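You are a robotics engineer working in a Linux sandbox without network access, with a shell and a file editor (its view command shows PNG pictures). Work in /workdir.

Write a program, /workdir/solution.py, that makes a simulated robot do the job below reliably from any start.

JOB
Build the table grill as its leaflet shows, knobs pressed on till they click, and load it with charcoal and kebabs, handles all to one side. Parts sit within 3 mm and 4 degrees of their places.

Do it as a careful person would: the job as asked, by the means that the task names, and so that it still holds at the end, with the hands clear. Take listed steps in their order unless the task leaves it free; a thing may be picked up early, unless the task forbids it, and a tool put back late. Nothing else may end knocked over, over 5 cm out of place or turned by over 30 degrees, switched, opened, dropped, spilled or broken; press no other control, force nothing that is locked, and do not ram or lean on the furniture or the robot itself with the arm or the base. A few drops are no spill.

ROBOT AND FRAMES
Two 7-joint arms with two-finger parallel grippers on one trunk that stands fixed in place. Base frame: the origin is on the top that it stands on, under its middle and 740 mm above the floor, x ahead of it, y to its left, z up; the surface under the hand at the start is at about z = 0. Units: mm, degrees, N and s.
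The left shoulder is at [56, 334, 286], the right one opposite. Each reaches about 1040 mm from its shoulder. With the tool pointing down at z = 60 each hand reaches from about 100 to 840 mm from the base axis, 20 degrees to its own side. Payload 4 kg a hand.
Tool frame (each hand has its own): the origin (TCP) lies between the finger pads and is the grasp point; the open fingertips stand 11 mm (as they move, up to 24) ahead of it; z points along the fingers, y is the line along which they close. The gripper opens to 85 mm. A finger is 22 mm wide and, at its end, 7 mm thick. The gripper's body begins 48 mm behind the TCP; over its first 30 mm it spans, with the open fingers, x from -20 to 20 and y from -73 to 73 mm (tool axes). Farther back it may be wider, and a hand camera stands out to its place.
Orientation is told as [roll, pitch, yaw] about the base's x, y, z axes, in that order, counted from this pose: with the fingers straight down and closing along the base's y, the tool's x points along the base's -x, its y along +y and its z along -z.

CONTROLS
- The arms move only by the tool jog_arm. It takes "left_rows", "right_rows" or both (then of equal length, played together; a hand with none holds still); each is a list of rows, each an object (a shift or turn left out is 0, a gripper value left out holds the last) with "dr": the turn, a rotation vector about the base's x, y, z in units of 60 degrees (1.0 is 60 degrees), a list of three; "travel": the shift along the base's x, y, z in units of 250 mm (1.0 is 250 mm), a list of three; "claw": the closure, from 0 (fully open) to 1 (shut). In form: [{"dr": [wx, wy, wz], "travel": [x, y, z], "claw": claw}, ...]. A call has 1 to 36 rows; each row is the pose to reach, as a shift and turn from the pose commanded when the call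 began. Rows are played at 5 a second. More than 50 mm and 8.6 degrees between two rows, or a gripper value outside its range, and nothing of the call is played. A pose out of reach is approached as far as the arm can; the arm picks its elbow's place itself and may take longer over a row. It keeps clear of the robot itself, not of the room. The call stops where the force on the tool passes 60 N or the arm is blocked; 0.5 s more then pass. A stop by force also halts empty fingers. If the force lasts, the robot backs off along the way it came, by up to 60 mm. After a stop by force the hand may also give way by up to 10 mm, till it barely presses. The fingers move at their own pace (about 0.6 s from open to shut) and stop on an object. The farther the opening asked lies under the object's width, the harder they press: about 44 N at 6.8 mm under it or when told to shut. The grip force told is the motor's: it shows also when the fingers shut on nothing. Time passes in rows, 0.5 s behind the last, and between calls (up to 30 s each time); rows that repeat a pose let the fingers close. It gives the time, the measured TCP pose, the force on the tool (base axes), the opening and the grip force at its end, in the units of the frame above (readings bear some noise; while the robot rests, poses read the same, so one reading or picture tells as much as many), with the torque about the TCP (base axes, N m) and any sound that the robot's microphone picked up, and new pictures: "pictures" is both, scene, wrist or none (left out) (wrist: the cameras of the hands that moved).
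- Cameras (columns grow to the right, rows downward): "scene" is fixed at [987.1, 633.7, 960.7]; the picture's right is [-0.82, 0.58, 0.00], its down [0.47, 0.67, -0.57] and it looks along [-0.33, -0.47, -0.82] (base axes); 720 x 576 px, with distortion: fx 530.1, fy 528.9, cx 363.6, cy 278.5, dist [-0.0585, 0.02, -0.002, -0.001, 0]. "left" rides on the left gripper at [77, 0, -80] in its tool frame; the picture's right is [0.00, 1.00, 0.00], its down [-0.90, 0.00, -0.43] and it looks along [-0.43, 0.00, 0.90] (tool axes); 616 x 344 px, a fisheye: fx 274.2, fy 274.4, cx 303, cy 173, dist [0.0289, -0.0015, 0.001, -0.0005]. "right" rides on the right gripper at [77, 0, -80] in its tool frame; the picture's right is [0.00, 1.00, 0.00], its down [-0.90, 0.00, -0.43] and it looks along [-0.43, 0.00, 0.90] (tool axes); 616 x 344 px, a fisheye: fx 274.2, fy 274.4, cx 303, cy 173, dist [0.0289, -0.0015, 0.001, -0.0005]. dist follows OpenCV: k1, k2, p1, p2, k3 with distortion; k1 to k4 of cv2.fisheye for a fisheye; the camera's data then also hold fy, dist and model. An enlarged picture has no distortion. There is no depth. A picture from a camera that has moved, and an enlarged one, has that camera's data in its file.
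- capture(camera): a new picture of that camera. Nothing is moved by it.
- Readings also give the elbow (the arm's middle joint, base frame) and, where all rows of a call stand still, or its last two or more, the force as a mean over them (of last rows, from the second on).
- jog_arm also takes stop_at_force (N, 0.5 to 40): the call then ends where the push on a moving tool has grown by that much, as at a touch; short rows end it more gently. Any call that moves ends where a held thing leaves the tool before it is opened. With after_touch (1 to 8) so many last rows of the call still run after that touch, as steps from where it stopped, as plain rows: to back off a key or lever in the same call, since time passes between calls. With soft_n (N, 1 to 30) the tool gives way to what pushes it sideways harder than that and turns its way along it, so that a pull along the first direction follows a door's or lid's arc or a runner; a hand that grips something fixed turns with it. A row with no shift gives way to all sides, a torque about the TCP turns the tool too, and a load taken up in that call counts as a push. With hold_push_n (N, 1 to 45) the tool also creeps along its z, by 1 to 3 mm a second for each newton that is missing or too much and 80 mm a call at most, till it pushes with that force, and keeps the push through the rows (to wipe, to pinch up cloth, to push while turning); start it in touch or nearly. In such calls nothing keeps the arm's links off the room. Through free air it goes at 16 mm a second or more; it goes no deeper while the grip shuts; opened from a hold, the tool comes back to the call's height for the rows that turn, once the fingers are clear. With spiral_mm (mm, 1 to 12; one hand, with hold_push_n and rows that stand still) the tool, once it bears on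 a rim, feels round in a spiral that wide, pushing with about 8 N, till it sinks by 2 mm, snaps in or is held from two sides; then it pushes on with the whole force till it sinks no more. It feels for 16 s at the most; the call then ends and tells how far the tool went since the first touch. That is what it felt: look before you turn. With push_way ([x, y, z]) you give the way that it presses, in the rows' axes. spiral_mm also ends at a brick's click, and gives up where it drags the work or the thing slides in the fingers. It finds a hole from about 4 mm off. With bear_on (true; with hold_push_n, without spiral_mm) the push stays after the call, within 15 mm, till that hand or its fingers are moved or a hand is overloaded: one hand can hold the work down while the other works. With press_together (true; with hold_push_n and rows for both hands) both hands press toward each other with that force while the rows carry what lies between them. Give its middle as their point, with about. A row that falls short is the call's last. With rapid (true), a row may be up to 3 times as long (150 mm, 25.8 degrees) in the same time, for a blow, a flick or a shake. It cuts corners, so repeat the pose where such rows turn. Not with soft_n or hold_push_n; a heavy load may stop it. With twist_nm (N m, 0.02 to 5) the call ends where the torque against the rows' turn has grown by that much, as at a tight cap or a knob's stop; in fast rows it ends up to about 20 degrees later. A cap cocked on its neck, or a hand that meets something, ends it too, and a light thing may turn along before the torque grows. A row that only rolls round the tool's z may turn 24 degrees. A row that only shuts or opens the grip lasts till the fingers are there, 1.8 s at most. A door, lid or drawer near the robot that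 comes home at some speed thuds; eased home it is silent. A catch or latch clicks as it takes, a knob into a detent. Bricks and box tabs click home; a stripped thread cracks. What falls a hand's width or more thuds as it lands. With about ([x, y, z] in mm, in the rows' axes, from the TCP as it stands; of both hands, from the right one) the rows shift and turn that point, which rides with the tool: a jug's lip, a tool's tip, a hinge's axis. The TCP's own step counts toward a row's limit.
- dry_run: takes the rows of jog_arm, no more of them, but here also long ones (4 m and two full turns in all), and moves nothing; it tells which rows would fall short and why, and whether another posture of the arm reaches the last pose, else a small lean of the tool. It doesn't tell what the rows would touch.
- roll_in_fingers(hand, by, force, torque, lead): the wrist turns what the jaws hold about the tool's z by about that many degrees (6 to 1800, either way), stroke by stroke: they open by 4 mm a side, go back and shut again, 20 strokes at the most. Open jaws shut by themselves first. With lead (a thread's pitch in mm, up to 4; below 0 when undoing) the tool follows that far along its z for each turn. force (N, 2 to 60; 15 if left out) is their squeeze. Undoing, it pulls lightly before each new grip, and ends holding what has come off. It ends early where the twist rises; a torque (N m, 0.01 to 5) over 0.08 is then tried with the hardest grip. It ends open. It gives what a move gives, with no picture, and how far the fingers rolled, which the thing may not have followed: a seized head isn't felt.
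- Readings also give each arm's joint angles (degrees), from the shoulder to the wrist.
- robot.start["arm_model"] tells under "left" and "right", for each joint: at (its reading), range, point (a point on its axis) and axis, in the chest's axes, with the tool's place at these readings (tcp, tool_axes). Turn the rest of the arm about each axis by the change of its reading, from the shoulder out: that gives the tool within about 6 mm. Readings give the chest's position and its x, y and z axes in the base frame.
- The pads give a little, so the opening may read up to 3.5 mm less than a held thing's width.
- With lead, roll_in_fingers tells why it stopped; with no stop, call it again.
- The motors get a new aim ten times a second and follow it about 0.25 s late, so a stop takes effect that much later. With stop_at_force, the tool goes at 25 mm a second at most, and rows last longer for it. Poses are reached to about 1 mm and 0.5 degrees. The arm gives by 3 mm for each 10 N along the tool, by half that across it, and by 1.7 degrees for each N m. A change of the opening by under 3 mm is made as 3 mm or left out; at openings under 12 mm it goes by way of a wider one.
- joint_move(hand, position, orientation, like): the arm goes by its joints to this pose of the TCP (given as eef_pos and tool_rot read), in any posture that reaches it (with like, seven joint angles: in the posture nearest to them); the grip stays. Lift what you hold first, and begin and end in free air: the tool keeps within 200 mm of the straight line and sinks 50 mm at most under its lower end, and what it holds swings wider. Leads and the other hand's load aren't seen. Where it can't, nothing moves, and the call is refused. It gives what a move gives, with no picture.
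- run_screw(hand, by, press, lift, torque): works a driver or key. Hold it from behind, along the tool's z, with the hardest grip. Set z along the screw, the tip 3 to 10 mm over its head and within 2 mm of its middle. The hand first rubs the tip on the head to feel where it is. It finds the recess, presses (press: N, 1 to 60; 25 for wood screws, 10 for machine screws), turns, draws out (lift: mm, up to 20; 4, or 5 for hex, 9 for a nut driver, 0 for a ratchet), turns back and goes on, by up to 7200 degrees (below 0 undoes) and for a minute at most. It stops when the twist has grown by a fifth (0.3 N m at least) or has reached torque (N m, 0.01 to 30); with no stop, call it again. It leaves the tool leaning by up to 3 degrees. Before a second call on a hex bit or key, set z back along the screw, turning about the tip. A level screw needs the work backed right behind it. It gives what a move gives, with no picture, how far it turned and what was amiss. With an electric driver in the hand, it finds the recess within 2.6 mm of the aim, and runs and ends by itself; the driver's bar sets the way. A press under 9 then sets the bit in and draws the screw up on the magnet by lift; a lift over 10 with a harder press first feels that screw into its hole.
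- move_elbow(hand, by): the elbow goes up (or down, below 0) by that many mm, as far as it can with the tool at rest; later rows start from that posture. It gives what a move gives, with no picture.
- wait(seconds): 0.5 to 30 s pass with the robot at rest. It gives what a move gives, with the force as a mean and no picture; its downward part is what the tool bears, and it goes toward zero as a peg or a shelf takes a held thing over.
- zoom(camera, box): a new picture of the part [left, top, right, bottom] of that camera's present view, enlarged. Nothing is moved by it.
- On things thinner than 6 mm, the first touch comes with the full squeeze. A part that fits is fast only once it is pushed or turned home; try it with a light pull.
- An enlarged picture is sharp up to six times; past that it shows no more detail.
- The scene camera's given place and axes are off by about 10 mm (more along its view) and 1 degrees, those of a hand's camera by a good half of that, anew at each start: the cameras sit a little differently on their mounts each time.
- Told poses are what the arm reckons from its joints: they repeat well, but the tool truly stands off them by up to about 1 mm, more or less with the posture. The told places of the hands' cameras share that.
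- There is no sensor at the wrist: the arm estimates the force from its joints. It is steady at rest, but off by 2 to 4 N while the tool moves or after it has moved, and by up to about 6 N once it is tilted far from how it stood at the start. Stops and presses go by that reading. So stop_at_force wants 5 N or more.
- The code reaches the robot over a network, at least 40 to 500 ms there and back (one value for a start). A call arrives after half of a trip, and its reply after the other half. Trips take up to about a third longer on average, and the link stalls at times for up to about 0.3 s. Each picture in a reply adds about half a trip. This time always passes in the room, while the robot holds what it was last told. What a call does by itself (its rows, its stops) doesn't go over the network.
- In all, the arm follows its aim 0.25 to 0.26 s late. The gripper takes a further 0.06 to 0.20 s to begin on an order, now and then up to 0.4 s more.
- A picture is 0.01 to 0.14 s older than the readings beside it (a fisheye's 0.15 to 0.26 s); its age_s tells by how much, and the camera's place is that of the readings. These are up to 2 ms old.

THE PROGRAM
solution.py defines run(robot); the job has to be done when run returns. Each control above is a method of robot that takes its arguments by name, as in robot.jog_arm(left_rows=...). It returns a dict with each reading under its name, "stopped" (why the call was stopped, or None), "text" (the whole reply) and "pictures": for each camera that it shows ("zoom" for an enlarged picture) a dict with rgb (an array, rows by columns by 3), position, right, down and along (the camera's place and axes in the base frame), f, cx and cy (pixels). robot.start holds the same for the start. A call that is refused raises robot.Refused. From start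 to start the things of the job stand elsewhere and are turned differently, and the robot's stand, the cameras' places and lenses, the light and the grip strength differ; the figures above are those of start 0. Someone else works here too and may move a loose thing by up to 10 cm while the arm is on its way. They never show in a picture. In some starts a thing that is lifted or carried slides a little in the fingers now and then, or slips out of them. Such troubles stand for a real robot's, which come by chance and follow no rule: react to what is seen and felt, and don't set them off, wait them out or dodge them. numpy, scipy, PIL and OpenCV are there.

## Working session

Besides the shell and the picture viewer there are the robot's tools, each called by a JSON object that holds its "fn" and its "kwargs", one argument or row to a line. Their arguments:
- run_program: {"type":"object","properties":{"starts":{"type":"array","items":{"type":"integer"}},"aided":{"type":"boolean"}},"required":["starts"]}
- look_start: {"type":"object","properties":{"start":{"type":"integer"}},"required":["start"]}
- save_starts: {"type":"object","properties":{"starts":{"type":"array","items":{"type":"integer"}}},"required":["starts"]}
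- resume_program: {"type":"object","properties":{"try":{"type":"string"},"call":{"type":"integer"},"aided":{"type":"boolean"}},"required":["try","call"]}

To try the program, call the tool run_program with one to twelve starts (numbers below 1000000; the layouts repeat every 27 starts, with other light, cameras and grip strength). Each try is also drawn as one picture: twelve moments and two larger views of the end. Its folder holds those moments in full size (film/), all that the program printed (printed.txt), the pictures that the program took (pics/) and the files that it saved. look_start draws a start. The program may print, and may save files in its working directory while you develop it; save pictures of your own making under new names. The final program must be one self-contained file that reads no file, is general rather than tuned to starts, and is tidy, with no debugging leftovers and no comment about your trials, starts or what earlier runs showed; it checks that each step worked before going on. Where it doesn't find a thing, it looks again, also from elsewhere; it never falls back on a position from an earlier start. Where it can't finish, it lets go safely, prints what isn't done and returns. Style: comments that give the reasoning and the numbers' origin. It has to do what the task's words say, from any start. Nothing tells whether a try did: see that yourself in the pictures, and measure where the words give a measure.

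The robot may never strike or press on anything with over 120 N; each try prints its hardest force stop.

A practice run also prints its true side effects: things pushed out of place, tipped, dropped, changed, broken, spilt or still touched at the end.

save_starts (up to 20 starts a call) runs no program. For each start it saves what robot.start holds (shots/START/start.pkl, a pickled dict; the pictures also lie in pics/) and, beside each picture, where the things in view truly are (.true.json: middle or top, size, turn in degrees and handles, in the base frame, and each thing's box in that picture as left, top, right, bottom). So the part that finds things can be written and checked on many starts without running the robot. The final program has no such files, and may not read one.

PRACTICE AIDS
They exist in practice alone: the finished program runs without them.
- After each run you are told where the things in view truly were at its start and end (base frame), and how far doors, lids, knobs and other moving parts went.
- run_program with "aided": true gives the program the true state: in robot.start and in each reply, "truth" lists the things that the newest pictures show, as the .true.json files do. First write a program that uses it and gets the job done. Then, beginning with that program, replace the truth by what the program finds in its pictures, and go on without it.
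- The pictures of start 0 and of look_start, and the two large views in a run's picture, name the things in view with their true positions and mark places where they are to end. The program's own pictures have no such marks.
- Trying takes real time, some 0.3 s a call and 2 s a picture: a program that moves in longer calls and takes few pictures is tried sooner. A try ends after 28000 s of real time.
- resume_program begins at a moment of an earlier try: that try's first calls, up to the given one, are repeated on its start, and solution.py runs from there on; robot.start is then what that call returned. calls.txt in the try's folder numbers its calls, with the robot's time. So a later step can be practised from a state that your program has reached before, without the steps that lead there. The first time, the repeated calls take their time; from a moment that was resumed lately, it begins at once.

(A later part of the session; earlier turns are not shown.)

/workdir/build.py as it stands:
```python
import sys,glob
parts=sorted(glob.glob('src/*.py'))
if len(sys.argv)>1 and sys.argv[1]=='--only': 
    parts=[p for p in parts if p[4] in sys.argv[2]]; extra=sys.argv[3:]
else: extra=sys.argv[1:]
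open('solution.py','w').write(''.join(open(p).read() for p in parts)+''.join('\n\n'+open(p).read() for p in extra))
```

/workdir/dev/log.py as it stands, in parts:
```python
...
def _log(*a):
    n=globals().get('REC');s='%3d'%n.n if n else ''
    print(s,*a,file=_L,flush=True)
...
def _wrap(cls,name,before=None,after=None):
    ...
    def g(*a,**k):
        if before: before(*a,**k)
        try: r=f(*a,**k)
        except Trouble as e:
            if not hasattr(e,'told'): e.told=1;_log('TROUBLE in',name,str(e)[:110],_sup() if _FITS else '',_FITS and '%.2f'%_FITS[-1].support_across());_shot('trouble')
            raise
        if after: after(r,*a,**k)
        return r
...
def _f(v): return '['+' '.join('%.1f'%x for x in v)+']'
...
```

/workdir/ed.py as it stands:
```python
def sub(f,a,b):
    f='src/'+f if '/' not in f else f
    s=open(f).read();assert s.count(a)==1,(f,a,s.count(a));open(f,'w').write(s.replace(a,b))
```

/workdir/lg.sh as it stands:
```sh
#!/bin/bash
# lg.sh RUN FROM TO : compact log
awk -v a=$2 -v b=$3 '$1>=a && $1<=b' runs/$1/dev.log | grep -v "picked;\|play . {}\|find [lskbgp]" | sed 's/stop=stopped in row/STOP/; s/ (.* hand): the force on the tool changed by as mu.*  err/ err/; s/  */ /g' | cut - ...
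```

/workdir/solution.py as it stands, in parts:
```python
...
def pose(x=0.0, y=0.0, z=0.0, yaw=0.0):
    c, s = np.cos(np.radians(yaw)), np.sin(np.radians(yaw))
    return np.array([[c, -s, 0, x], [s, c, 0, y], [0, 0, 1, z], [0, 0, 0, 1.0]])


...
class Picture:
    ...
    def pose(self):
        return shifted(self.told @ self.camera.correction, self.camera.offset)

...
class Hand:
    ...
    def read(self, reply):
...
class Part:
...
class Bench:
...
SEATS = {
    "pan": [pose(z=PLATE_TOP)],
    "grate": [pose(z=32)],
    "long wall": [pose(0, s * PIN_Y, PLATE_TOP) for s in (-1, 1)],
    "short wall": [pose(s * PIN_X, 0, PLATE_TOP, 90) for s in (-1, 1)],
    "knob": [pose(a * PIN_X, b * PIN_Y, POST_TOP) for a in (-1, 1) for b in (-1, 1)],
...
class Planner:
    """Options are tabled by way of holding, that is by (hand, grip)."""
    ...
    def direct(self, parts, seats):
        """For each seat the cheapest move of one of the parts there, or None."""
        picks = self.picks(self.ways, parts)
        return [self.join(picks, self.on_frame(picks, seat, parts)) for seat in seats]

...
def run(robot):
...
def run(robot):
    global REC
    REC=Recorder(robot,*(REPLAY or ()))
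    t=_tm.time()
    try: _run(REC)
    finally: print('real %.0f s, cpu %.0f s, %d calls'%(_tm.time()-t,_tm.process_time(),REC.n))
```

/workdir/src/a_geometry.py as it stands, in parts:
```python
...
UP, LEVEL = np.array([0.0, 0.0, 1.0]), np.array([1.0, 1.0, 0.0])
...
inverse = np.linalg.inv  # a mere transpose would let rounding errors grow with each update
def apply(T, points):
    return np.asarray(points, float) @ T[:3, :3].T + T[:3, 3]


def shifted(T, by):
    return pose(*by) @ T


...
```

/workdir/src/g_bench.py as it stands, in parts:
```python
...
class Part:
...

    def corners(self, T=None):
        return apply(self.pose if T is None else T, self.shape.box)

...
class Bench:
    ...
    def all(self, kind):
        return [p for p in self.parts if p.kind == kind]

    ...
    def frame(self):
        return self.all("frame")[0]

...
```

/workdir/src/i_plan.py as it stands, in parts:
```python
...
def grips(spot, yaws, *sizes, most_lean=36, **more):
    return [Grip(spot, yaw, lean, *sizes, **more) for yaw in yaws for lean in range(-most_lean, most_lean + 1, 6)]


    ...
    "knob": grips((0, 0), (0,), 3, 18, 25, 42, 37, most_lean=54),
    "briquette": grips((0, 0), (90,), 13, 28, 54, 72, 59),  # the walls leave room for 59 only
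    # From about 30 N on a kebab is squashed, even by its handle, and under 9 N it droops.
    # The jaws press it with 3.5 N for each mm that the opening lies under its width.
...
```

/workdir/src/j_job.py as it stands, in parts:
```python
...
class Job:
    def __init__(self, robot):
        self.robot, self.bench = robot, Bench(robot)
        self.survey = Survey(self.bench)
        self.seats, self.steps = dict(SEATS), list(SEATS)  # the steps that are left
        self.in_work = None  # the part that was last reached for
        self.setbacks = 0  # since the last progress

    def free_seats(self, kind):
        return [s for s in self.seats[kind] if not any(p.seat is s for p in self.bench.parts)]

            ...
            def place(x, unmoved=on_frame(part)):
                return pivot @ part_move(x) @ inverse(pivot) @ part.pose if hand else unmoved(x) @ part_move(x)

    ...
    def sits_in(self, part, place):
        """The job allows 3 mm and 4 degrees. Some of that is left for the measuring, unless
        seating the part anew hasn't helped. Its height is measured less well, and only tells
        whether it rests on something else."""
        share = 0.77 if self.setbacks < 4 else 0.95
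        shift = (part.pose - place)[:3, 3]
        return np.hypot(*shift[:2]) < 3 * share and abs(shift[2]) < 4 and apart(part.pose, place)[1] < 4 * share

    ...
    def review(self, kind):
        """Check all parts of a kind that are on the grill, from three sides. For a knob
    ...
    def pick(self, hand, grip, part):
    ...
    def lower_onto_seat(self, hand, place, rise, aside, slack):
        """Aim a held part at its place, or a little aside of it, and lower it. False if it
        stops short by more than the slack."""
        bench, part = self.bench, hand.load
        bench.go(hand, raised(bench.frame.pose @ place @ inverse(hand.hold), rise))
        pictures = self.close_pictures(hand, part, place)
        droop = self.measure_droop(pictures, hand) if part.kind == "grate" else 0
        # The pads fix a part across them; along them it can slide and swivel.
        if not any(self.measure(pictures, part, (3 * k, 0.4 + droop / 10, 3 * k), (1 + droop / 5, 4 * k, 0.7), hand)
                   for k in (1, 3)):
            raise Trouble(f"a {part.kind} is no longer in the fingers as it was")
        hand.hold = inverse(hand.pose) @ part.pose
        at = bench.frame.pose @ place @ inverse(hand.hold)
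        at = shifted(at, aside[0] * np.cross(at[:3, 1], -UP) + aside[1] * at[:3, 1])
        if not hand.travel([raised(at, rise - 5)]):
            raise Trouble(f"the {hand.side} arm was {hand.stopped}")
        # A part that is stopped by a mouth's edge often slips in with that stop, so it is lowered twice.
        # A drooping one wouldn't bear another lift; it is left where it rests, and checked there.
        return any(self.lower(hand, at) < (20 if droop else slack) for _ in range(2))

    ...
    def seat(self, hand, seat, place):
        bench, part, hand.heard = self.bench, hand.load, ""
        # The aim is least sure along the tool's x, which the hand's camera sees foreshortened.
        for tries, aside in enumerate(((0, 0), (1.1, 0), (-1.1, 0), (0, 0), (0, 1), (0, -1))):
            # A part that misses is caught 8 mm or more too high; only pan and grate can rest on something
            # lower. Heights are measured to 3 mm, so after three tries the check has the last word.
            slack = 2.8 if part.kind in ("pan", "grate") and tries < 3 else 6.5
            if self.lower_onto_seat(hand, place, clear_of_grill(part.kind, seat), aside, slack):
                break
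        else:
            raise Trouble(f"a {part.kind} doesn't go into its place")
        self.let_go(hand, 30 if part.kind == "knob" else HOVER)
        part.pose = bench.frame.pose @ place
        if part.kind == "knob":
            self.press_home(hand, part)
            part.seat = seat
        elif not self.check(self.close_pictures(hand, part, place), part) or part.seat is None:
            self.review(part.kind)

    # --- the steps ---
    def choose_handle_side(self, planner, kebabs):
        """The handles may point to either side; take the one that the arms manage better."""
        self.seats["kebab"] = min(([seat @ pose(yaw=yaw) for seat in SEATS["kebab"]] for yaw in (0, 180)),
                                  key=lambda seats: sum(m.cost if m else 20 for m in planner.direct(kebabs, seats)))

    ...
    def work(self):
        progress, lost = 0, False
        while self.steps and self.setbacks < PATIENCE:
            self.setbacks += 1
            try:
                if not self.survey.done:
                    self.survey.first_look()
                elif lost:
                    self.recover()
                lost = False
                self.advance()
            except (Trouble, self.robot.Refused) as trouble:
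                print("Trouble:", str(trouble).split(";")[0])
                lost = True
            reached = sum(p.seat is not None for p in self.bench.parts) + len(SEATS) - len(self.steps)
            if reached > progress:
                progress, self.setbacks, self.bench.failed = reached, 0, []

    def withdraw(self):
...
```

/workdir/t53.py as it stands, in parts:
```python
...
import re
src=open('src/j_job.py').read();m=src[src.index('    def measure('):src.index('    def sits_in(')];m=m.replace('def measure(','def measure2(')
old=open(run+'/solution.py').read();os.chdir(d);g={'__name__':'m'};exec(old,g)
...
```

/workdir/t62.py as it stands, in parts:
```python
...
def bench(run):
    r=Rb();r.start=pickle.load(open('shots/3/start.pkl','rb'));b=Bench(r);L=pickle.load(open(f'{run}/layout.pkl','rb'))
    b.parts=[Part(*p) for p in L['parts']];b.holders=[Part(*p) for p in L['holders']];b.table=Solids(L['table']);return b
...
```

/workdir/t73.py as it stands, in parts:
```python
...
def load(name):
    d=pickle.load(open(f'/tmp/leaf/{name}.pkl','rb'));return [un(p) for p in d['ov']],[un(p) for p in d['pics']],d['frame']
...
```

```bash
cd /workdir; grep "calibrated" runs/043_start108/dev.log; sed -n '/PICK briquette/,$p' runs/043_start108/dev.log | grep "PICK\|measure" | sed 's/  */ /g; s/ cpu.*//; s/tilt 0 //' | cut -c1-215 | head -34
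```

```text
 52 calibrated [524.1 99.2 -0.0 | 94.2 0.0] ['[0.9 0.8 0.0]', '[-0.9 -0.8 0.0]']
355 PICK briquette left [800.8 182.2 0.0 | 61.9 0.0] lean 18 / 18 w 54
363 measure in hand [-1.0 0.8 0.4 -0.1 0.1 0.0] F [] frame [-1.6 0.3 1.5 -0.0] 0.98/86 0.87/247 1.00/15 0.86/22 1.00/44 0.85/72 0.88/333 0.98/97 1.00/97 1.00/33 1.00/17 
369 measure SEATED [-1.8 -1.0 -0.1 0.1 0.1 -0.4] TRUE [-1.1 1.9 -0.8] (meas [-1.0 1.7 -0.1]) frame [-0.2 0.5 0.4 -0.1] 0.96/102 0.82/247 1.00/16 1.00/17 1.00/47 1.00/56 0.89/331 0.98/97 0.99/92 1.00/33 1.00/13 
369 PICK briquette left [782.6 93.5 0.0 | 54.0 0.0] lean 18 / 18 w 54
377 measure in hand [1.0 1.0 -0.7 -0.1 -0.1 -0.1] F [] frame [0.2 0.1 -0.2 -0.0] 0.94/88 0.83/35 1.00/41 0.98/44 0.92/65 0.88/318 0.98/97 1.00/61 1.00/33 0.97/34 
383 measure SEATED [-1.5 -0.3 -0.1 0.2 0.0 -0.0] TRUE [-0.9 2.1 -0.8] (meas [-0.3 1.5 -0.1]) frame [-0.2 0.3 -0.1 0.0] 1.00/102 0.55/29 1.00/40 1.00/40 1.00/61 0.88/324 0.98/97 0.98/53 1.00/34 0.97/35 
383 PICK briquette left [724.8 -65.3 0.0 | 38.2 0.0] lean 18 / 18 w 54
391 measure in hand [0.8 0.3 -1.0 0.0 0.2 -0.1] F [] frame [0.2 -0.3 0.5 0.0] 0.95/88 0.97/117 0.97/34 0.94/36 0.00/0 0.85/67 0.88/312 0.99/97 1.00/82 1.00/34 1.00/25 
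397 measure SEATED [-1.1 0.1 -0.0 -0.0 -0.0 0.1] TRUE [0.0 1.9 -0.8] (meas [0.1 1.1 -0.0]) frame [0.1 0.0 -0.5 0.0] 0.99/102 0.98/99 1.00/35 1.00/35 1.00/14 0.96/53 0.87/307 0.98/97 1.00/70 1.00/33 1.00/20 
397 PICK briquette right [668.6 -22.2 0.5 | 30.4 0.3] lean 6 / 6 w 54
406 measure in hand [0.3 0.3 -1.0 0.0 0.5 -0.1] F [] frame [1.3 0.1 -0.4 -0.0] 0.96/92 0.74/77 1.00/49 1.00/50 0.94/65 0.89/339 0.99/96 0.97/32 1.00/33 1.00/33 
412 measure SEATED [1.1 0.3 -0.0 -0.0 -0.0 -0.3] TRUE [0.2 0.1 -0.8] (meas [0.3 -1.1 -0.0]) frame [-0.2 0.4 0.1 -0.0] 0.99/86 0.69/61 1.00/50 1.00/50 1.00/26 1.00/27 0.89/340 0.99/96 0.98/52 1.00/33 0.94/34 
412 PICK briquette left [813.4 -75.9 7.1 | 41.2 60.0] lean 42 / 18 w 54
422 measure in hand [4.6 -0.4 1.2 -0.2 -0.8 0.0] F [] frame [0.8 -0.2 -0.9 -0.0] 0.87/90 0.85/183 1.00/54 1.00/62 1.00/35 1.00/35 0.98/63 0.87/300 0.99/97 0.98/49 1.00/32 1.00/33 
428 measure SEATED [0.1 0.4 -0.2 0.5 -0.1 -0.1] TRUE [-0.8 1.1 -0.8] (meas [-0.3 0.0 -0.2]) tilt 60 frame [0.3 -0.0 -0.2 0.0] 0.95/86 0.89/275 1.00/52 1.00/67 1.00/35 1.00/35 0.89/75 0.88/300 0.99/97 0.98/57 1.00/32
437 measure REVIEW [-1.7 -0.3 0.3 -0.1 -0.1 -0.2] TRUE [-0.9 2.1 -0.8] (meas [-0.3 1.8 0.3]) frame [-1.1 0.7 0.3 0.0] 0.98/102 0.83/296 1.00/92 0.94/89 0.97/35 1.00/35 0.94/102 0.94/283 1.00/94 0.99/94 1.00/41 0.97/
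437 measure REVIEW [-1.4 0.4 0.4 0.4 -0.0 0.2] TRUE [0.0 1.9 -0.8] (meas [0.3 1.4 0.4]) frame [0.0 -0.1 -0.0 -0.0] 0.97/74 0.83/296 1.00/92 0.94/89 1.00/35 1.00/35 0.95/102 0.95/285 1.00/94 0.99/94 0.98/41 0.66/35 
437 measure REVIEW [-1.9 -0.8 0.3 0.3 -0.0 -0.3] TRUE [-1.1 1.9 -0.8] (meas [-0.9 1.9 0.3]) frame [0.0 -0.0 0.0 0.0] 0.99/71 0.83/296 1.00/92 0.94/89 1.00/35 1.00/35 0.99/102 0.95/285 1.00/94 0.99/94 0.98/41 0.60/35
437 measure REVIEW [-0.1 -0.3 0.3 -0.3 0.5 0.3] TRUE [-0.8 1.1 -0.8] (meas [0.2 0.1 0.3]) tilt 60 frame [0.0 -0.0 -0.0 0.0] 0.98/94 0.83/296 1.00/92 0.94/89 1.00/35 1.00/35 0.97/102 0.94/284 1.00/94 0.99/94 0.98/41 
437 measure REVIEW [0.9 0.7 0.4 0.3 -0.5 -0.7] TRUE [0.2 0.1 -0.8] (meas [0.6 -0.8 0.4]) frame [-0.0 0.0 -0.1 -0.0] 0.77/94 0.83/296 1.00/92 0.94/89 1.00/35 1.00/35 0.99/102 0.95/284 1.00/94 0.99/94 0.98/41 1.00/35 
437 PICK kebab left [684.8 393.1 4.0 | -3.8 0.0] lean 12 / 12 w 14
445 measure in hand [-2.6 0.1 0.4 -0.1 0.2 -0.1] F [] frame [0.4 -1.9 -0.1 -0.0] 0.87/67 1.00/61 1.00/1 0.96/103 0.87/303 0.99/73 1.00/25 1.00/33 0.88/32 
451 measure SEATED [0.4 0.7 0.9 0.0 0.2 0.3] TRUE [0.8 0.2 0.0] (meas [0.8 -0.5 0.9]) frame [0.1 -0.2 -0.4 -0.0] 0.97/117 0.97/73 0.93/15 0.98/175 0.87/302 0.99/80 0.98/42 1.00/33 0.68/22 
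451 PICK kebab left [688.1 448.7 4.0 | -3.7 0.0] lean 12 / 12 w 14
459 measure in hand [-0.4 0.2 0.9 0.1 0.5 0.2] F [] frame [-0.0 -0.4 0.3 -0.0] 0.85/68 0.96/80 0.00/0 0.94/128 0.85/285 1.00/90 1.00/91 1.00/33 
465 measure SEATED [0.5 0.2 1.0 0.0 0.1 0.2] TRUE [0.4 -0.3 0.0] (meas [0.3 -0.5 1.0]) frame [-0.0 0.2 0.1 -0.0] 0.98/119 0.95/74 1.00/15 0.98/173 0.86/296 0.99/88 1.00/93 1.00/33 0.90/10 
465 PICK kebab left [681.1 337.3 4.0 | -3.8 0.0] lean 12 / 12 w 14
473 measure in hand [-0.3 -0.1 0.5 -0.1 0.2 0.0] F [] frame [-0.0 -0.2 0.2 0.0] 0.84/68 0.99/83 1.00/1 0.93/117 0.86/288 0.99/71 0.99/76 1.00/33 0.00/0 
479 measure SEATED [1.0 0.5 0.9 -0.1 0.1 0.2] TRUE [0.5 -0.8 0.0] (meas [0.6 -1.0 0.8]) frame [-0.6 0.2 0.1 -0.0] 0.95/119 0.99/88 1.00/13 0.98/173 0.85/291 0.97/74 1.00/90 1.00/33 1.00/1 
479 PICK kebab left [691.8 504.8 4.0 | -3.8 0.0] lean 18 / 18 w 14
487 measure in hand [0.1 0.1 1.1 -0.0 0.2 0.2] F [] frame [0.4 0.1 0.1 0.0] 0.90/61 1.00/58 0.95/111 0.84/288 0.99/72 0.98/47 1.00/33 1.00/11 
493 measure SEATED [0.4 -0.1 1.2 0.0 0.2 0.3] TRUE [-0.2 0.7 0.0] (meas [-0.0 -0.4 1.1]) frame [0.2 0.1 0.0 -0.0] 0.96/108 1.00/62 1.00/14 0.98/174 0.86/289 0.96/79 0.96/56 1.00/33 1.00/12 
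504 measure REVIEW [0.4 -0.1 1.6 -0.0 0.3 0.1] TRUE [0.4 -0.3 0.0] (meas [-0.0 -0.4 1.5]) frame [-0.5 0.9 -0.8 -0.0] 0.98/175 0.93/335 0.72/92 0.97/92 1.00/33 1.00/35 0.95/177 0.90/331 0.97/96 0.97/88 1.00/35 1.00/3
504 measure REVIEW [1.1 0.4 1.5 -0.2 0.4 -0.0] TRUE [0.6 0.2 0.0] (meas [0.5 -1.1 1.4]) frame [-0.0 -0.1 0.0 -0.0] 0.98/177 0.93/336 0.71/91 0.97/91 1.00/33 1.00/35 0.98/176 0.90/331 0.97/96 0.98/88 1.00/35 1.00/35 
```

```bash
cd /workdir && cat > t83.py <<'EOF'
import pickle,cv2,sys,numpy as np,subprocess,types
subprocess.run(['python','build.py']);src=open('solution.py').read();exec(src)
with open('runs/043_start108/trace.pkl','rb') as h: st=pickle.load(h)[2]
st['pictures']={k:{**p,'rgb':cv2.imdecode(p['rgb'],1)} for k,p in st['pictures'].items()}
rob=types.SimpleNamespace(start=st,Refused=Exception)
L=pickle.load(open('runs/043_start108/layout.pkl','rb'))
def trial(kind,idx,off,F):
    b=Bench(rob);b.parts=[Part(k,T) for k,T in L['parts'] if k=='leaflet']+[Part('frame',F)]
    for k in SEATS:
        for i,s in enumerate(SEATS[k]):
            p=Part(k,F@s);p.seat=s;b.parts.append(p)
            if k==kind and i==idx: me=p
        if k==kind: break
    seat,me.seat=me.seat,None;me.pose=me.pose@off
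    m=Planner(b,kind).direct([me],[seat])[0]
    return '%4.1f'%m.cost if m else '  --'
offs=[pose(),pose(x=3),pose(x=-3),pose(x=5),pose(x=-7),pose(y=3),pose(y=-3),pose(yaw=5),pose(3,2,yaw=-5)]
for F in (pose(524,100,0,94),pose(508,102,0,180)):
  for kind,idx in ([('briquette',3),('briquette',0)] if len(sys.argv)>1 else [('pan',0),('grate',0),('long wall',0),('short wall',1),('briquette',3),('briquette',0),('kebab',1)]):
    print('%-11s'%kind,idx,*[trial(kind,idx,o,F) for o in offs],flush=True)
EOF
python t83.py
```

```text
pan         0  1.2  1.2  1.2  1.2  1.2  1.2  1.2  1.2  1.2
grate       0  1.1  1.1  1.1  1.1  1.1  1.1  1.1  1.1  1.1
long wall   0  0.3  0.3  0.3  0.3  0.3  0.3  0.3  0.3  0.3
short wall  1  0.3  0.3  0.3  0.3  0.3  0.3  0.3  0.3  0.3
briquette   3  2.7   --   --   --   --  2.7  2.7  3.3  4.4
briquette   0  2.6   --   --   --   --  2.7  2.6  3.3  4.6
kebab       1  0.4  0.4  0.4  0.4  0.5  0.4  0.4  0.6  0.5
pan         0  1.2  1.2  1.2  1.2  1.2  1.2  1.2  1.2  1.2
grate       0  1.1  1.1  1.1  1.1  1.1  1.1  1.1  1.1  1.1
long wall   0  0.3  0.3  0.3  0.3  0.3  0.3  0.3  0.3  0.3
short wall  1  0.3  0.3  0.3  0.3  0.3  0.3  0.3  0.3  0.3
briquette   3  2.7   --   --   --   --  2.7  2.7  3.3  4.4
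briquette   0  2.7   --   --   --   --  2.7  2.7  3.3  4.6
kebab       1  0.4  0.4  0.4  0.4  0.5  0.4  0.4  0.6  0.5
```

```bash
cd /workdir && cat > /tmp/e.py <<'EOF'
from ed import sub
sub('i_plan.py','''    "briquette": grips((0, 0), (90,), 13, 28, 54, 72, 59),  # the walls leave room for 59 only
''','''    # The walls leave the knuckles room for 59 only. One that lies nearer a wall has to be taken higher up.
    "briquette": [grip for low, doubt in ((13, 0), (21, 3), (24, 6))
                  for grip in grips((0, 0), (90,), low, 28, 54, 72, 59, doubt=doubt)],
''')
sub('j_job.py','''        self.setbacks = 0  # since the last progress
''','''        self.setbacks = 0  # since the last progress
        self.aim_off = {}  # for a hand that has missed a seat since then, the shift that makes up for it
''')
sub('j_job.py','''        at = bench.frame.pose @ place @ inverse(hand.hold)
        at = shifted(at, aside[0] * np.cross(at[:3, 1], -UP) + aside[1] * at[:3, 1])
''','''        at = bench.frame.pose @ place @ inverse(hand.hold)
        at = shifted(at, aside[0] * np.cross(at[:3, 1], -UP) + aside[1] * at[:3, 1] + self.aim_off.get(hand, 0))
''')
sub('j_job.py','''            self.review(part.kind)

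    # --- the steps''','''            self.review(part.kind)
            # A small miss is partly the arm's own error, which would come again, and partly the measure's.
            miss = (part.pose - bench.frame.pose @ place)[:3, 3] * LEVEL
            if part.seat is None and np.linalg.norm(miss) < 5:
                self.aim_off[hand] = self.aim_off.get(hand, 0) - miss / 2

    # --- the steps''')
sub('j_job.py','''                progress, self.setbacks, self.bench.failed = reached, 0, []
''','''                progress, self.setbacks, self.aim_off, self.bench.failed = reached, 0, {}, []
''')
EOF
PYTHONPATH=. python /tmp/e.py && sed -i 's/^offs=.*/offs=[pose(),pose(x=3),pose(x=-3),pose(x=4),pose(x=5),pose(x=-7),pose(x=9),pose(y=3),pose(yaw=5),pose(3,2,yaw=-5),pose(yaw=10)]/' t83.py && time python t83.py b; cat dev/stand.py
```

```text
briquette   3  2.7  5.3  5.3  5.6  6.0  7.9  8.5  2.7  3.3  4.4  5.2
briquette   0  2.6  5.3  5.3  5.5  5.8  7.9  8.0  2.7  3.3  4.6  3.5
briquette   3  2.7  5.3  5.3  5.6  6.0  7.9  8.5  2.7  3.3  4.4  5.2
briquette   0  2.7  5.3  5.3  5.6  5.9  7.9  8.4  2.7  3.3  4.6  3.6
# ---- development only: stands two briquettes on their ends, then lets the job go on ----
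_work=Job.work
def _stand(j):
    j.survey.first_look();b=j.bench;j.steps=['pan','grate','briquette']
    for part in b.all('briquette')[1:4:2]:
        pl=Planner(b,'briquette');ways=[w for w in pl.ways_of(SPARE_GRIPS) if w[1].doubt==4];picks=pl.picks(ways,[part])
        ms=[m for T in itertools.islice(pl.free_places(),40) if (m:=pl.join(picks,pl.places(picks,pose(),T@BRIQUETTE_ON_END,HOVER)))]
        if not ms: _log('no way to stand it');continue
        m=sorted(ms,key=lambda m:m.cost)[len(ms)//2];part.pose=part.pose@m.pick.turned;j.pick(m.hand,m.grip,part);j.set_down(m.hand,m.place.item@m.place.turned)
        b.parts.remove(part);b.holders.append(part)
    j.free_hands();b.park(*b.hands);b.holders=[h for h in b.holders if h.kind!='briquette']
    j.recover();_work(j)
Job.work=_stand
real	1m2.744s
user	1m1.379s
sys	0m0.362s
```

```bash
cd /workdir && cat > dev/offset.py <<'EOF'
# ---- development only: briquettes are first seated off their places ----
_work=Job.work;_O={'n':0}
def _off(j):
    j.steps=['pan','grate','long wall','short wall','briquette'];_work(j)
Job.work=_off
_mo=Job.move_one
def _move(j,kind):
    b=j.bench;left=len(j.free_seats(kind))
    if kind=='briquette' and left in (3,2,1) and left not in _O:
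        _O[left]=1;d={3:3.3,2:-4.5,1:7}[left]*(1 if int(b.frame.pose[0,3])%2 else -1)
        pl=Planner(b,kind);loose=[p for p in b.all(kind) if p.seat is None];seat=j.free_seats(kind)[0];off=seat@pose(x=d)
        m=pl.direct(loose,[off])[0]
        if m:
            part=m.pick.item;part.pose=part.pose@m.pick.turned;_log('OFFSET',d,'doubt',m.grip.doubt)
            j.pick(m.hand,m.grip,part);j.seat(m.hand,seat,off@m.place.turned);return
    _mo(j,kind)
Job.move_one=_move
_wrap(Job,'pick',lambda j,h,g,p:_log('PICK-doubt',g.doubt,{h.side:_f(v) for h,v in j.aim_off.items()}))
EOF
python build.py dev/log.py dev/offset.py dev/trace.py
```

```text
(no output)
```

{"fn": "run_program", "kwargs": {
  "starts": [108,100,104],
  "aided": true
}}

```text
start 108: the program ran to its end; ended at 744 s after 294 calls; force stops 0; side effects: none; picture: runs/044_start108/film.png
truly, at the start (base frame, mm): black grill frame middle [524.0, 100.0, 60.0], turned 94.0 degrees; steel ash pan middle [761.0, -270.0, 10.0], turned 88.0 degrees; iron coal grate middle [460.0, 417.0, 13.0], turned 78.0 degrees; long grill wall middle [547.0, -181.0, 55.0], turned 106.0 degrees; short grill wall middle [628.0, -158.0, 55.0], turned 106.0 degrees; long grill wall middle [507.0, -192.0, 55.0], turned 106.0 degrees; short grill wall middle [588.0, -170.0, 55.0], turned 106.0 degrees; charcoal briquette middle [805.0, -66.0, 14.0], turned -49.0 degrees; charcoal briquette middle [724.0, -65.0, 14.0], turned -52.0 degrees; charcoal briquette middle [781.0, 94.0, 14.0], turned -36.0 degrees; charcoal briquette middle [662.0, 40.0, 14.0], turned -80.0 degrees; charcoal briquette middle [800.0, 182.0, 14.0], turned -27.0 degrees; seekh kebab middle [699.0, 337.0, 16.0],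 turned 86.0 degrees; seekh kebab middle [702.0, 393.0, 16.0], turned 86.0 degrees; seekh kebab middle [706.0, 449.0, 16.0], turned 86.0 degrees; seekh kebab middle [710.0, 505.0, 16.0], turned 86.0 degrees
truly, at the end (base frame, mm): black grill frame middle [524.0, 100.0, 60.0], turned 94.0 degrees; steel ash pan middle [523.0, 100.0, 28.0], turned 94.0 degrees; iron coal grate middle [524.0, 100.0, 45.0], turned 94.0 degrees; long grill wall middle [459.0, 95.0, 63.0], turned -86.0 degrees; short grill wall middle [533.0, -25.0, 63.0], turned -176.0 degrees; long grill wall middle [588.0, 105.0, 63.0], turned 95.0 degrees; short grill wall middle [514.0, 224.0, 63.0], turned 4.0 degrees; charcoal briquette middle [528.0, 59.0, 56.0], turned 94.0 degrees; charcoal briquette middle [520.0, 142.0, 56.0], turned 94.0 degrees; charcoal briquette middle [523.0, 100.0, 56.0], turned -86.0 degrees; charcoal briquette middle [530.0, 16.0, 56.0], turned 94.0 degrees; charcoal briquette middle [516.0, 184.0, 56.0], turned 94.0 degrees; seekh kebab middle [699.0, 337.0, 16.0], turned 86.0 degrees; seekh kebab middle [702.0, 393.0, 16.0], turned 86.0 degrees; seekh kebab middle [706.0, 449.0, 16.0], turned 86.0 degrees; seekh kebab middle [710.0, 505.0, 16.0], turned 86.0 degrees
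The grill is built and loaded.
real 1038 s, cpu 175 s, 294 calls

start 100: the program ran to its end; ended at 874 s after 311 calls; force stops 0; side effects: none; picture: runs/044_start100/film.png
truly, at the start (base frame, mm): black grill frame middle [481.0, 75.0, 60.0], turned -104.0 degrees; steel ash pan middle [782.0, -240.0, 10.0], turned 89.0 degrees; iron coal grate middle [433.0, 362.0, 13.0], turned 91.0 degrees; long grill wall middle [578.0, -249.0, 55.0], turned 88.0 degrees; short grill wall middle [662.0, -252.0, 55.0], turned 88.0 degrees; long grill wall middle [536.0, -247.0, 55.0], turned 88.0 degrees; short grill wall middle [620.0, -250.0, 55.0], turned 88.0 degrees; charcoal briquette middle [663.0, -49.0, 14.0], turned 70.0 degrees; charcoal briquette middle [814.0, 100.0, 14.0], turned -36.0 degrees; charcoal briquette middle [738.0, 99.0, 14.0], turned -83.0 degrees; charcoal briquette middle [684.0, 221.0, 14.0], turned 79.0 degrees; charcoal briquette middle [786.0, 177.0, 14.0], turned 67.0 degrees; seekh kebab middle [693.0, 316.0, 16.0], turned 88.0 degrees; seekh kebab middle [695.0, 372.0, 16.0], turned 88.0 degrees; seekh kebab middle [697.0, 428.0, 16.0], turned 88.0 degrees; seekh kebab middle [699.0, 484.0, 16.0], turned 88.0 degrees
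truly, at the end (base frame, mm): black grill frame middle [481.0, 75.0, 60.0], turned -104.0 degrees; steel ash pan middle [481.0, 74.0, 28.0], turned 76.0 degrees; iron coal grate middle [482.0, 75.0, 45.0], turned 76.0 degrees; long grill wall middle [545.0, 59.0, 63.0], turned -104.0 degrees; short grill wall middle [513.0, 197.0, 63.0], turned 166.0 degrees; long grill wall middle [419.0, 91.0, 63.0], turned -104.0 degrees; short grill wall middle [451.0, -45.0, 63.0], turned 166.0 degrees; charcoal briquette middle [502.0, 158.0, 56.0], turned 76.0 degrees; charcoal briquette middle [481.0, 76.0, 56.0], turned 76.0 degrees; charcoal briquette middle [461.0, -7.0, 56.0], turned -104.0 degrees; charcoal briquette middle [492.0, 116.0, 56.0], turned -104.0 degrees; charcoal briquette middle [471.0, 34.0, 56.0], turned -104.0 degrees; seekh kebab middle [693.0, 316.0, 16.0], turned 88.0 degrees; seekh kebab middle [695.0, 372.0, 16.0], turned 88.0 degrees; seekh kebab middle [697.0, 428.0, 16.0], turned 88.0 degrees; seekh kebab middle [699.0, 484.0, 16.0], turned 88.0 degrees
The grill is built and loaded.
real 1133 s, cpu 140 s, 311 calls

start 104: the program ran to its end; ended at 714 s after 285 calls; force stops 0; side effects: none; picture: runs/044_start104/film.png
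truly, at the start (base frame, mm): black grill frame middle [508.0, 102.0, 60.0], turned -180.0 degrees; steel ash pan middle [765.0, -236.0, 10.0], turned 96.0 degrees; iron coal grate middle [435.0, 457.0, 13.0], turned 50.0 degrees; long grill wall middle [485.0, -214.0, 55.0], turned 63.0 degrees; short grill wall middle [560.0, -252.0, 55.0], turned 63.0 degrees; long grill wall middle [448.0, -195.0, 55.0], turned 63.0 degrees; short grill wall middle [523.0, -233.0, 55.0], turned 63.0 degrees; charcoal briquette middle [798.0, 202.0, 14.0], turned 91.0 degrees; charcoal briquette middle [653.0, -46.0, 14.0], turned -9.0 degrees; charcoal briquette middle [707.0, 75.0, 14.0], turned -75.0 degrees; charcoal briquette middle [793.0, -60.0, 14.0], turned 3.0 degrees; charcoal briquette middle [692.0, 205.0, 14.0], turned 153.0 degrees; seekh kebab middle [709.0, 326.0, 16.0], turned 93.0 degrees; seekh kebab middle [706.0, 382.0, 16.0], turned 93.0 degrees; seekh kebab middle [702.0, 438.0, 16.0], turned 93.0 degrees; seekh kebab middle [699.0, 494.0, 16.0], turned 93.0 degrees
truly, at the end (base frame, mm): black grill frame middle [508.0, 102.0, 60.0], turned -180.0 degrees; steel ash pan middle [508.0, 102.0, 28.0], turned -180.0 degrees; iron coal grate middle [508.0, 102.0, 45.0], turned 0.0 degrees; long grill wall middle [509.0, 168.0, 63.0], turned 0.0 degrees; short grill wall middle [383.0, 102.0, 63.0], turned 90.0 degrees; long grill wall middle [509.0, 38.0, 63.0], turned 0.0 degrees; short grill wall middle [634.0, 102.0, 63.0], turned -90.0 degrees; charcoal briquette middle [593.0, 102.0, 56.0], turned -180.0 degrees; charcoal briquette middle [425.0, 102.0, 56.0], turned 0.0 degrees; charcoal briquette middle [550.0, 102.0, 56.0], turned 0.0 degrees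; charcoal briquette middle [508.0, 102.0, 56.0], turned -180.0 degrees; charcoal briquette middle [466.0, 101.0, 56.0], turned -180.0 degrees; seekh kebab middle [709.0, 326.0, 16.0], turned 93.0 degrees; seekh kebab middle [706.0, 382.0, 16.0], turned 93.0 degrees; seekh kebab middle [702.0, 438.0, 16.0], turned 93.0 degrees; seekh kebab middle [699.0, 494.0, 16.0], turned 93.0 degrees
The grill is built and loaded.
real 1014 s, cpu 168 s, 285 calls
```

```bash
cd /workdir; for s in 108 100 104; do echo == $s; sed -n '/OFFSET/,$p' runs/044_start$s/dev.log | grep "OFFSET\|PICK-doubt\|SEATED\|TROUBLE\|stop=.*err" | sed 's/  */ /g; s/ frame.*//; s/stop=.*  *err/err/; s/ M .*//; s/measure SEATED \[[^]]*\]//' | grep -v "play" | cut -c1-90; done
```

```text
== 108
175 OFFSET -3.3 doubt 3
175 PICK-doubt 3 {}
190  TRUE [0.6 -3.2 -0.8] (meas [0.5 -3.2 -0.2]) tilt 0
201 PICK-doubt 3 {'right': '[0.3 -0.5 0.0]'}
215  TRUE [0.2 1.1 -0.8] (meas [0.3 -0.1 -0.3]) tilt 0
215 OFFSET -4.5 doubt 3
215 PICK-doubt 3 {}
232  TRUE [-0.5 -4.1 -0.8] (meas [-0.6 -4.4 -0.0]) tilt 60
242 PICK-doubt 3 {'left': '[0.2 0.2 0.0]'}
256  TRUE [0.8 -1.1 -0.8] (meas [1.1 -1.0 -0.4]) tilt 60
256 PICK-doubt 1.0 {}
265 PICK-doubt 0 {}
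281  TRUE [-0.2 -0.1 -0.8] (meas [-0.3 -0.6 0.1]) tilt 0
== 100
172 OFFSET 3.3 doubt 3
172 PICK-doubt 3 {}
186  TRUE [0.8 3.0 -0.8] (meas [0.2 3.3 -0.0]) tilt 0
195 PICK-doubt 6 {'left': '[-0.1 -0.3 0.0]'}
209  TRUE [-0.4 -0.4 -0.8] (meas [-0.5 -0.3 0.3]) tilt 0
209 OFFSET -4.5 doubt 6
209 PICK-doubt 6 {}
223  TRUE [0.0 -5.3 -0.8] (meas [-0.4 -5.5 0.3]) tilt 0
232 PICK-doubt 3 {'left': '[-0.3 0.6 0.0]'}
246  TRUE [1.0 0.2 -0.8] (meas [0.6 -0.1 0.0]) tilt 0
246 OFFSET 7 doubt 6
246 PICK-doubt 6 {}
261  TRUE [1.0 7.3 -0.8] (meas [0.6 7.1 0.2]) tilt 60
271 PICK-doubt 3 {'right': '[0.0 -0.3 0.0]'}
285  TRUE [0.4 -0.8 -0.8] (meas [-0.3 -0.2 -0.0]) tilt 0
285 PICK-doubt 6 {'right': '[0.0 -0.3 0.0]'}
299  TRUE [-0.2 -0.2 -0.8] (meas [-0.3 -0.3 0.2]) tilt 60
== 104
169 OFFSET 3.3 doubt 3
169 PICK-doubt 3 {}
183  TRUE [1.0 3.0 -0.8] (meas [1.2 3.2 0.1]) tilt 60
196 PICK-doubt 3 {'left': '[-0.7 -0.0 0.0]'}
210  TRUE [0.0 1.0 -0.8] (meas [-0.0 0.4 -0.0]) tilt 60
210 OFFSET -4.5 doubt 3
210 PICK-doubt 3 {}
224  TRUE [1.0 -4.0 -0.8] (meas [0.9 -4.3 -0.1]) tilt 0
234 PICK-doubt 3 {'left': '[-0.5 0.0 0.0]'}
248  TRUE [0.0 0.0 -0.8] (meas [0.3 -0.1 -0.1]) tilt 0
248 PICK-doubt 1.0 {}
259 PICK-doubt 0 {}
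273  TRUE [1.0 0.0 -0.8] (meas [0.7 -0.2 -0.2]) tilt 0
```

```bash
cd /workdir && ./lg.sh 044_start100 246 300 150 | grep -v "locate\|in hand\|play\|swing" | sed 's/ frame .*//' | head -32
```

```text
246 measure SEATED [-0.1 -0.6 0.0 0.0 -0.2 -0.1] TRUE [1.0 0.2 -0.8] (meas [0.6 -0.1 0.0]) tilt 0
246 OFFSET 7 doubt 6
246 PICK-doubt 6 {}
246 PICK briquette right [790.3 188.0 7.1 | 156.5 60.0] lean 54 / 6 w 54 cpu 115
252 to [-42.0 7.0 42.5 | 90.0 0.0]
253 ~ charcoal briquette [464.0 37.0 153.0 76.0 60.0]
256 ~ charcoal briquette [465.0 37.0 149.0 76.0 60.0]
257 ~ charcoal briquette [464.0 37.0 56.0 76.0 60.0]
261 measure SEATED [7.1 -0.5 0.2 0.3 -0.1 0.1] TRUE [1.0 7.3 -0.8] (meas [0.6 7.1 0.2]) tilt 60
271 measure REVIEW [-0.2 -2.6 0.4 -2.0 0.9 -0.0] TRUE [1.4 -0.5 -0.8] (meas [2.1 0.0 0.4]) tilt 0
271 measure REVIEW [0.1 -1.5 0.3 -0.7 1.1 0.2] TRUE [1.6 -0.3 -0.8] (meas [1.3 0.4 0.3]) tilt 0
271 measure REVIEW [7.2 -0.6 0.5 -0.2 0.7 0.3] TRUE [1.0 7.3 -0.8] (meas [0.5 7.4 0.5]) tilt 60
271 measure REVIEW [-0.1 -0.5 0.5 0.0 0.8 0.1] TRUE [1.0 0.2 -0.8] (meas [0.5 0.1 0.5]) tilt 0
271 measure REVIEW [-0.3 1.2 0.6 0.9 0.9 0.8] TRUE [-0.4 -0.4 -0.8] (meas [-1.0 -0.1 0.6]) tilt 0
271 PICK-doubt 3 {'right': '[0.0 -0.3 0.0]'}
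271 PICK briquette left [492.3 117.9 42.3 | -14.1 2.2] lean 4 / 6 w 54 cpu 127
276 to [42.0 0.0 42.5 | 90.0 0.0]
277 ~ charcoal briquette [492.0 117.0 153.0 -104.0 2.0]
280 ~ charcoal briquette [492.0 116.0 148.0 -104.0 1.0]
281 ~ charcoal briquette [492.0 116.0 57.0 -104.0 1.0]
285 measure SEATED [-0.2 0.3 -0.0 0.0 -0.1 0.4] TRUE [0.4 -0.8 -0.8] (meas [-0.3 -0.2 -0.0]) tilt 0
285 PICK-doubt 6 {'right': '[0.0 -0.3 0.0]'}
285 PICK briquette left [464.3 36.2 42.3 | -13.7 0.6] lean 6 / 6 w 54 cpu 131
290 to [-42.0 0.0 42.5 | 90.0 0.0]
291 ~ charcoal briquette [472.0 35.0 154.0 -103.0 60.0]
294 ~ charcoal briquette [471.0 34.0 149.0 -103.0 60.0]
295 ~ charcoal briquette [472.0 34.0 56.0 -103.0 60.0]
299 measure SEATED [-0.3 0.3 0.2 0.3 -0.1 0.4] TRUE [-0.2 -0.2 -0.8] (meas [-0.3 -0.3 0.2]) tilt 60
```

```bash
cd /workdir && cat > /tmp/e.py <<'EOF'
from ed import sub
sub('g_bench.py','''    def corners(self, T=None):
''','''    def off(self, T):
        """How far its middle is from where it would be at the pose T."""
        return self.middle - apply(T, self.shape.middle)

    def corners(self, T=None):
''')
sub('j_job.py','''        share = 0.77 if self.setbacks < 4 else 0.95
        shift = (part.pose - place)[:3, 3]
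''','''        share, shift = 0.77 if self.setbacks < 4 else 0.95, part.off(place)
''')
sub('j_job.py','''            miss = (part.pose - bench.frame.pose @ place)[:3, 3] * LEVEL
''','''            miss = part.off(bench.frame.pose @ place) * LEVEL
''')
EOF
PYTHONPATH=. python /tmp/e.py && python build.py && python lint.py && python build.py dev/log.py dev/trace.py && rm -rf src_v5 && cp -r src src_v5
```

```text
unused def run
2129 lines
```

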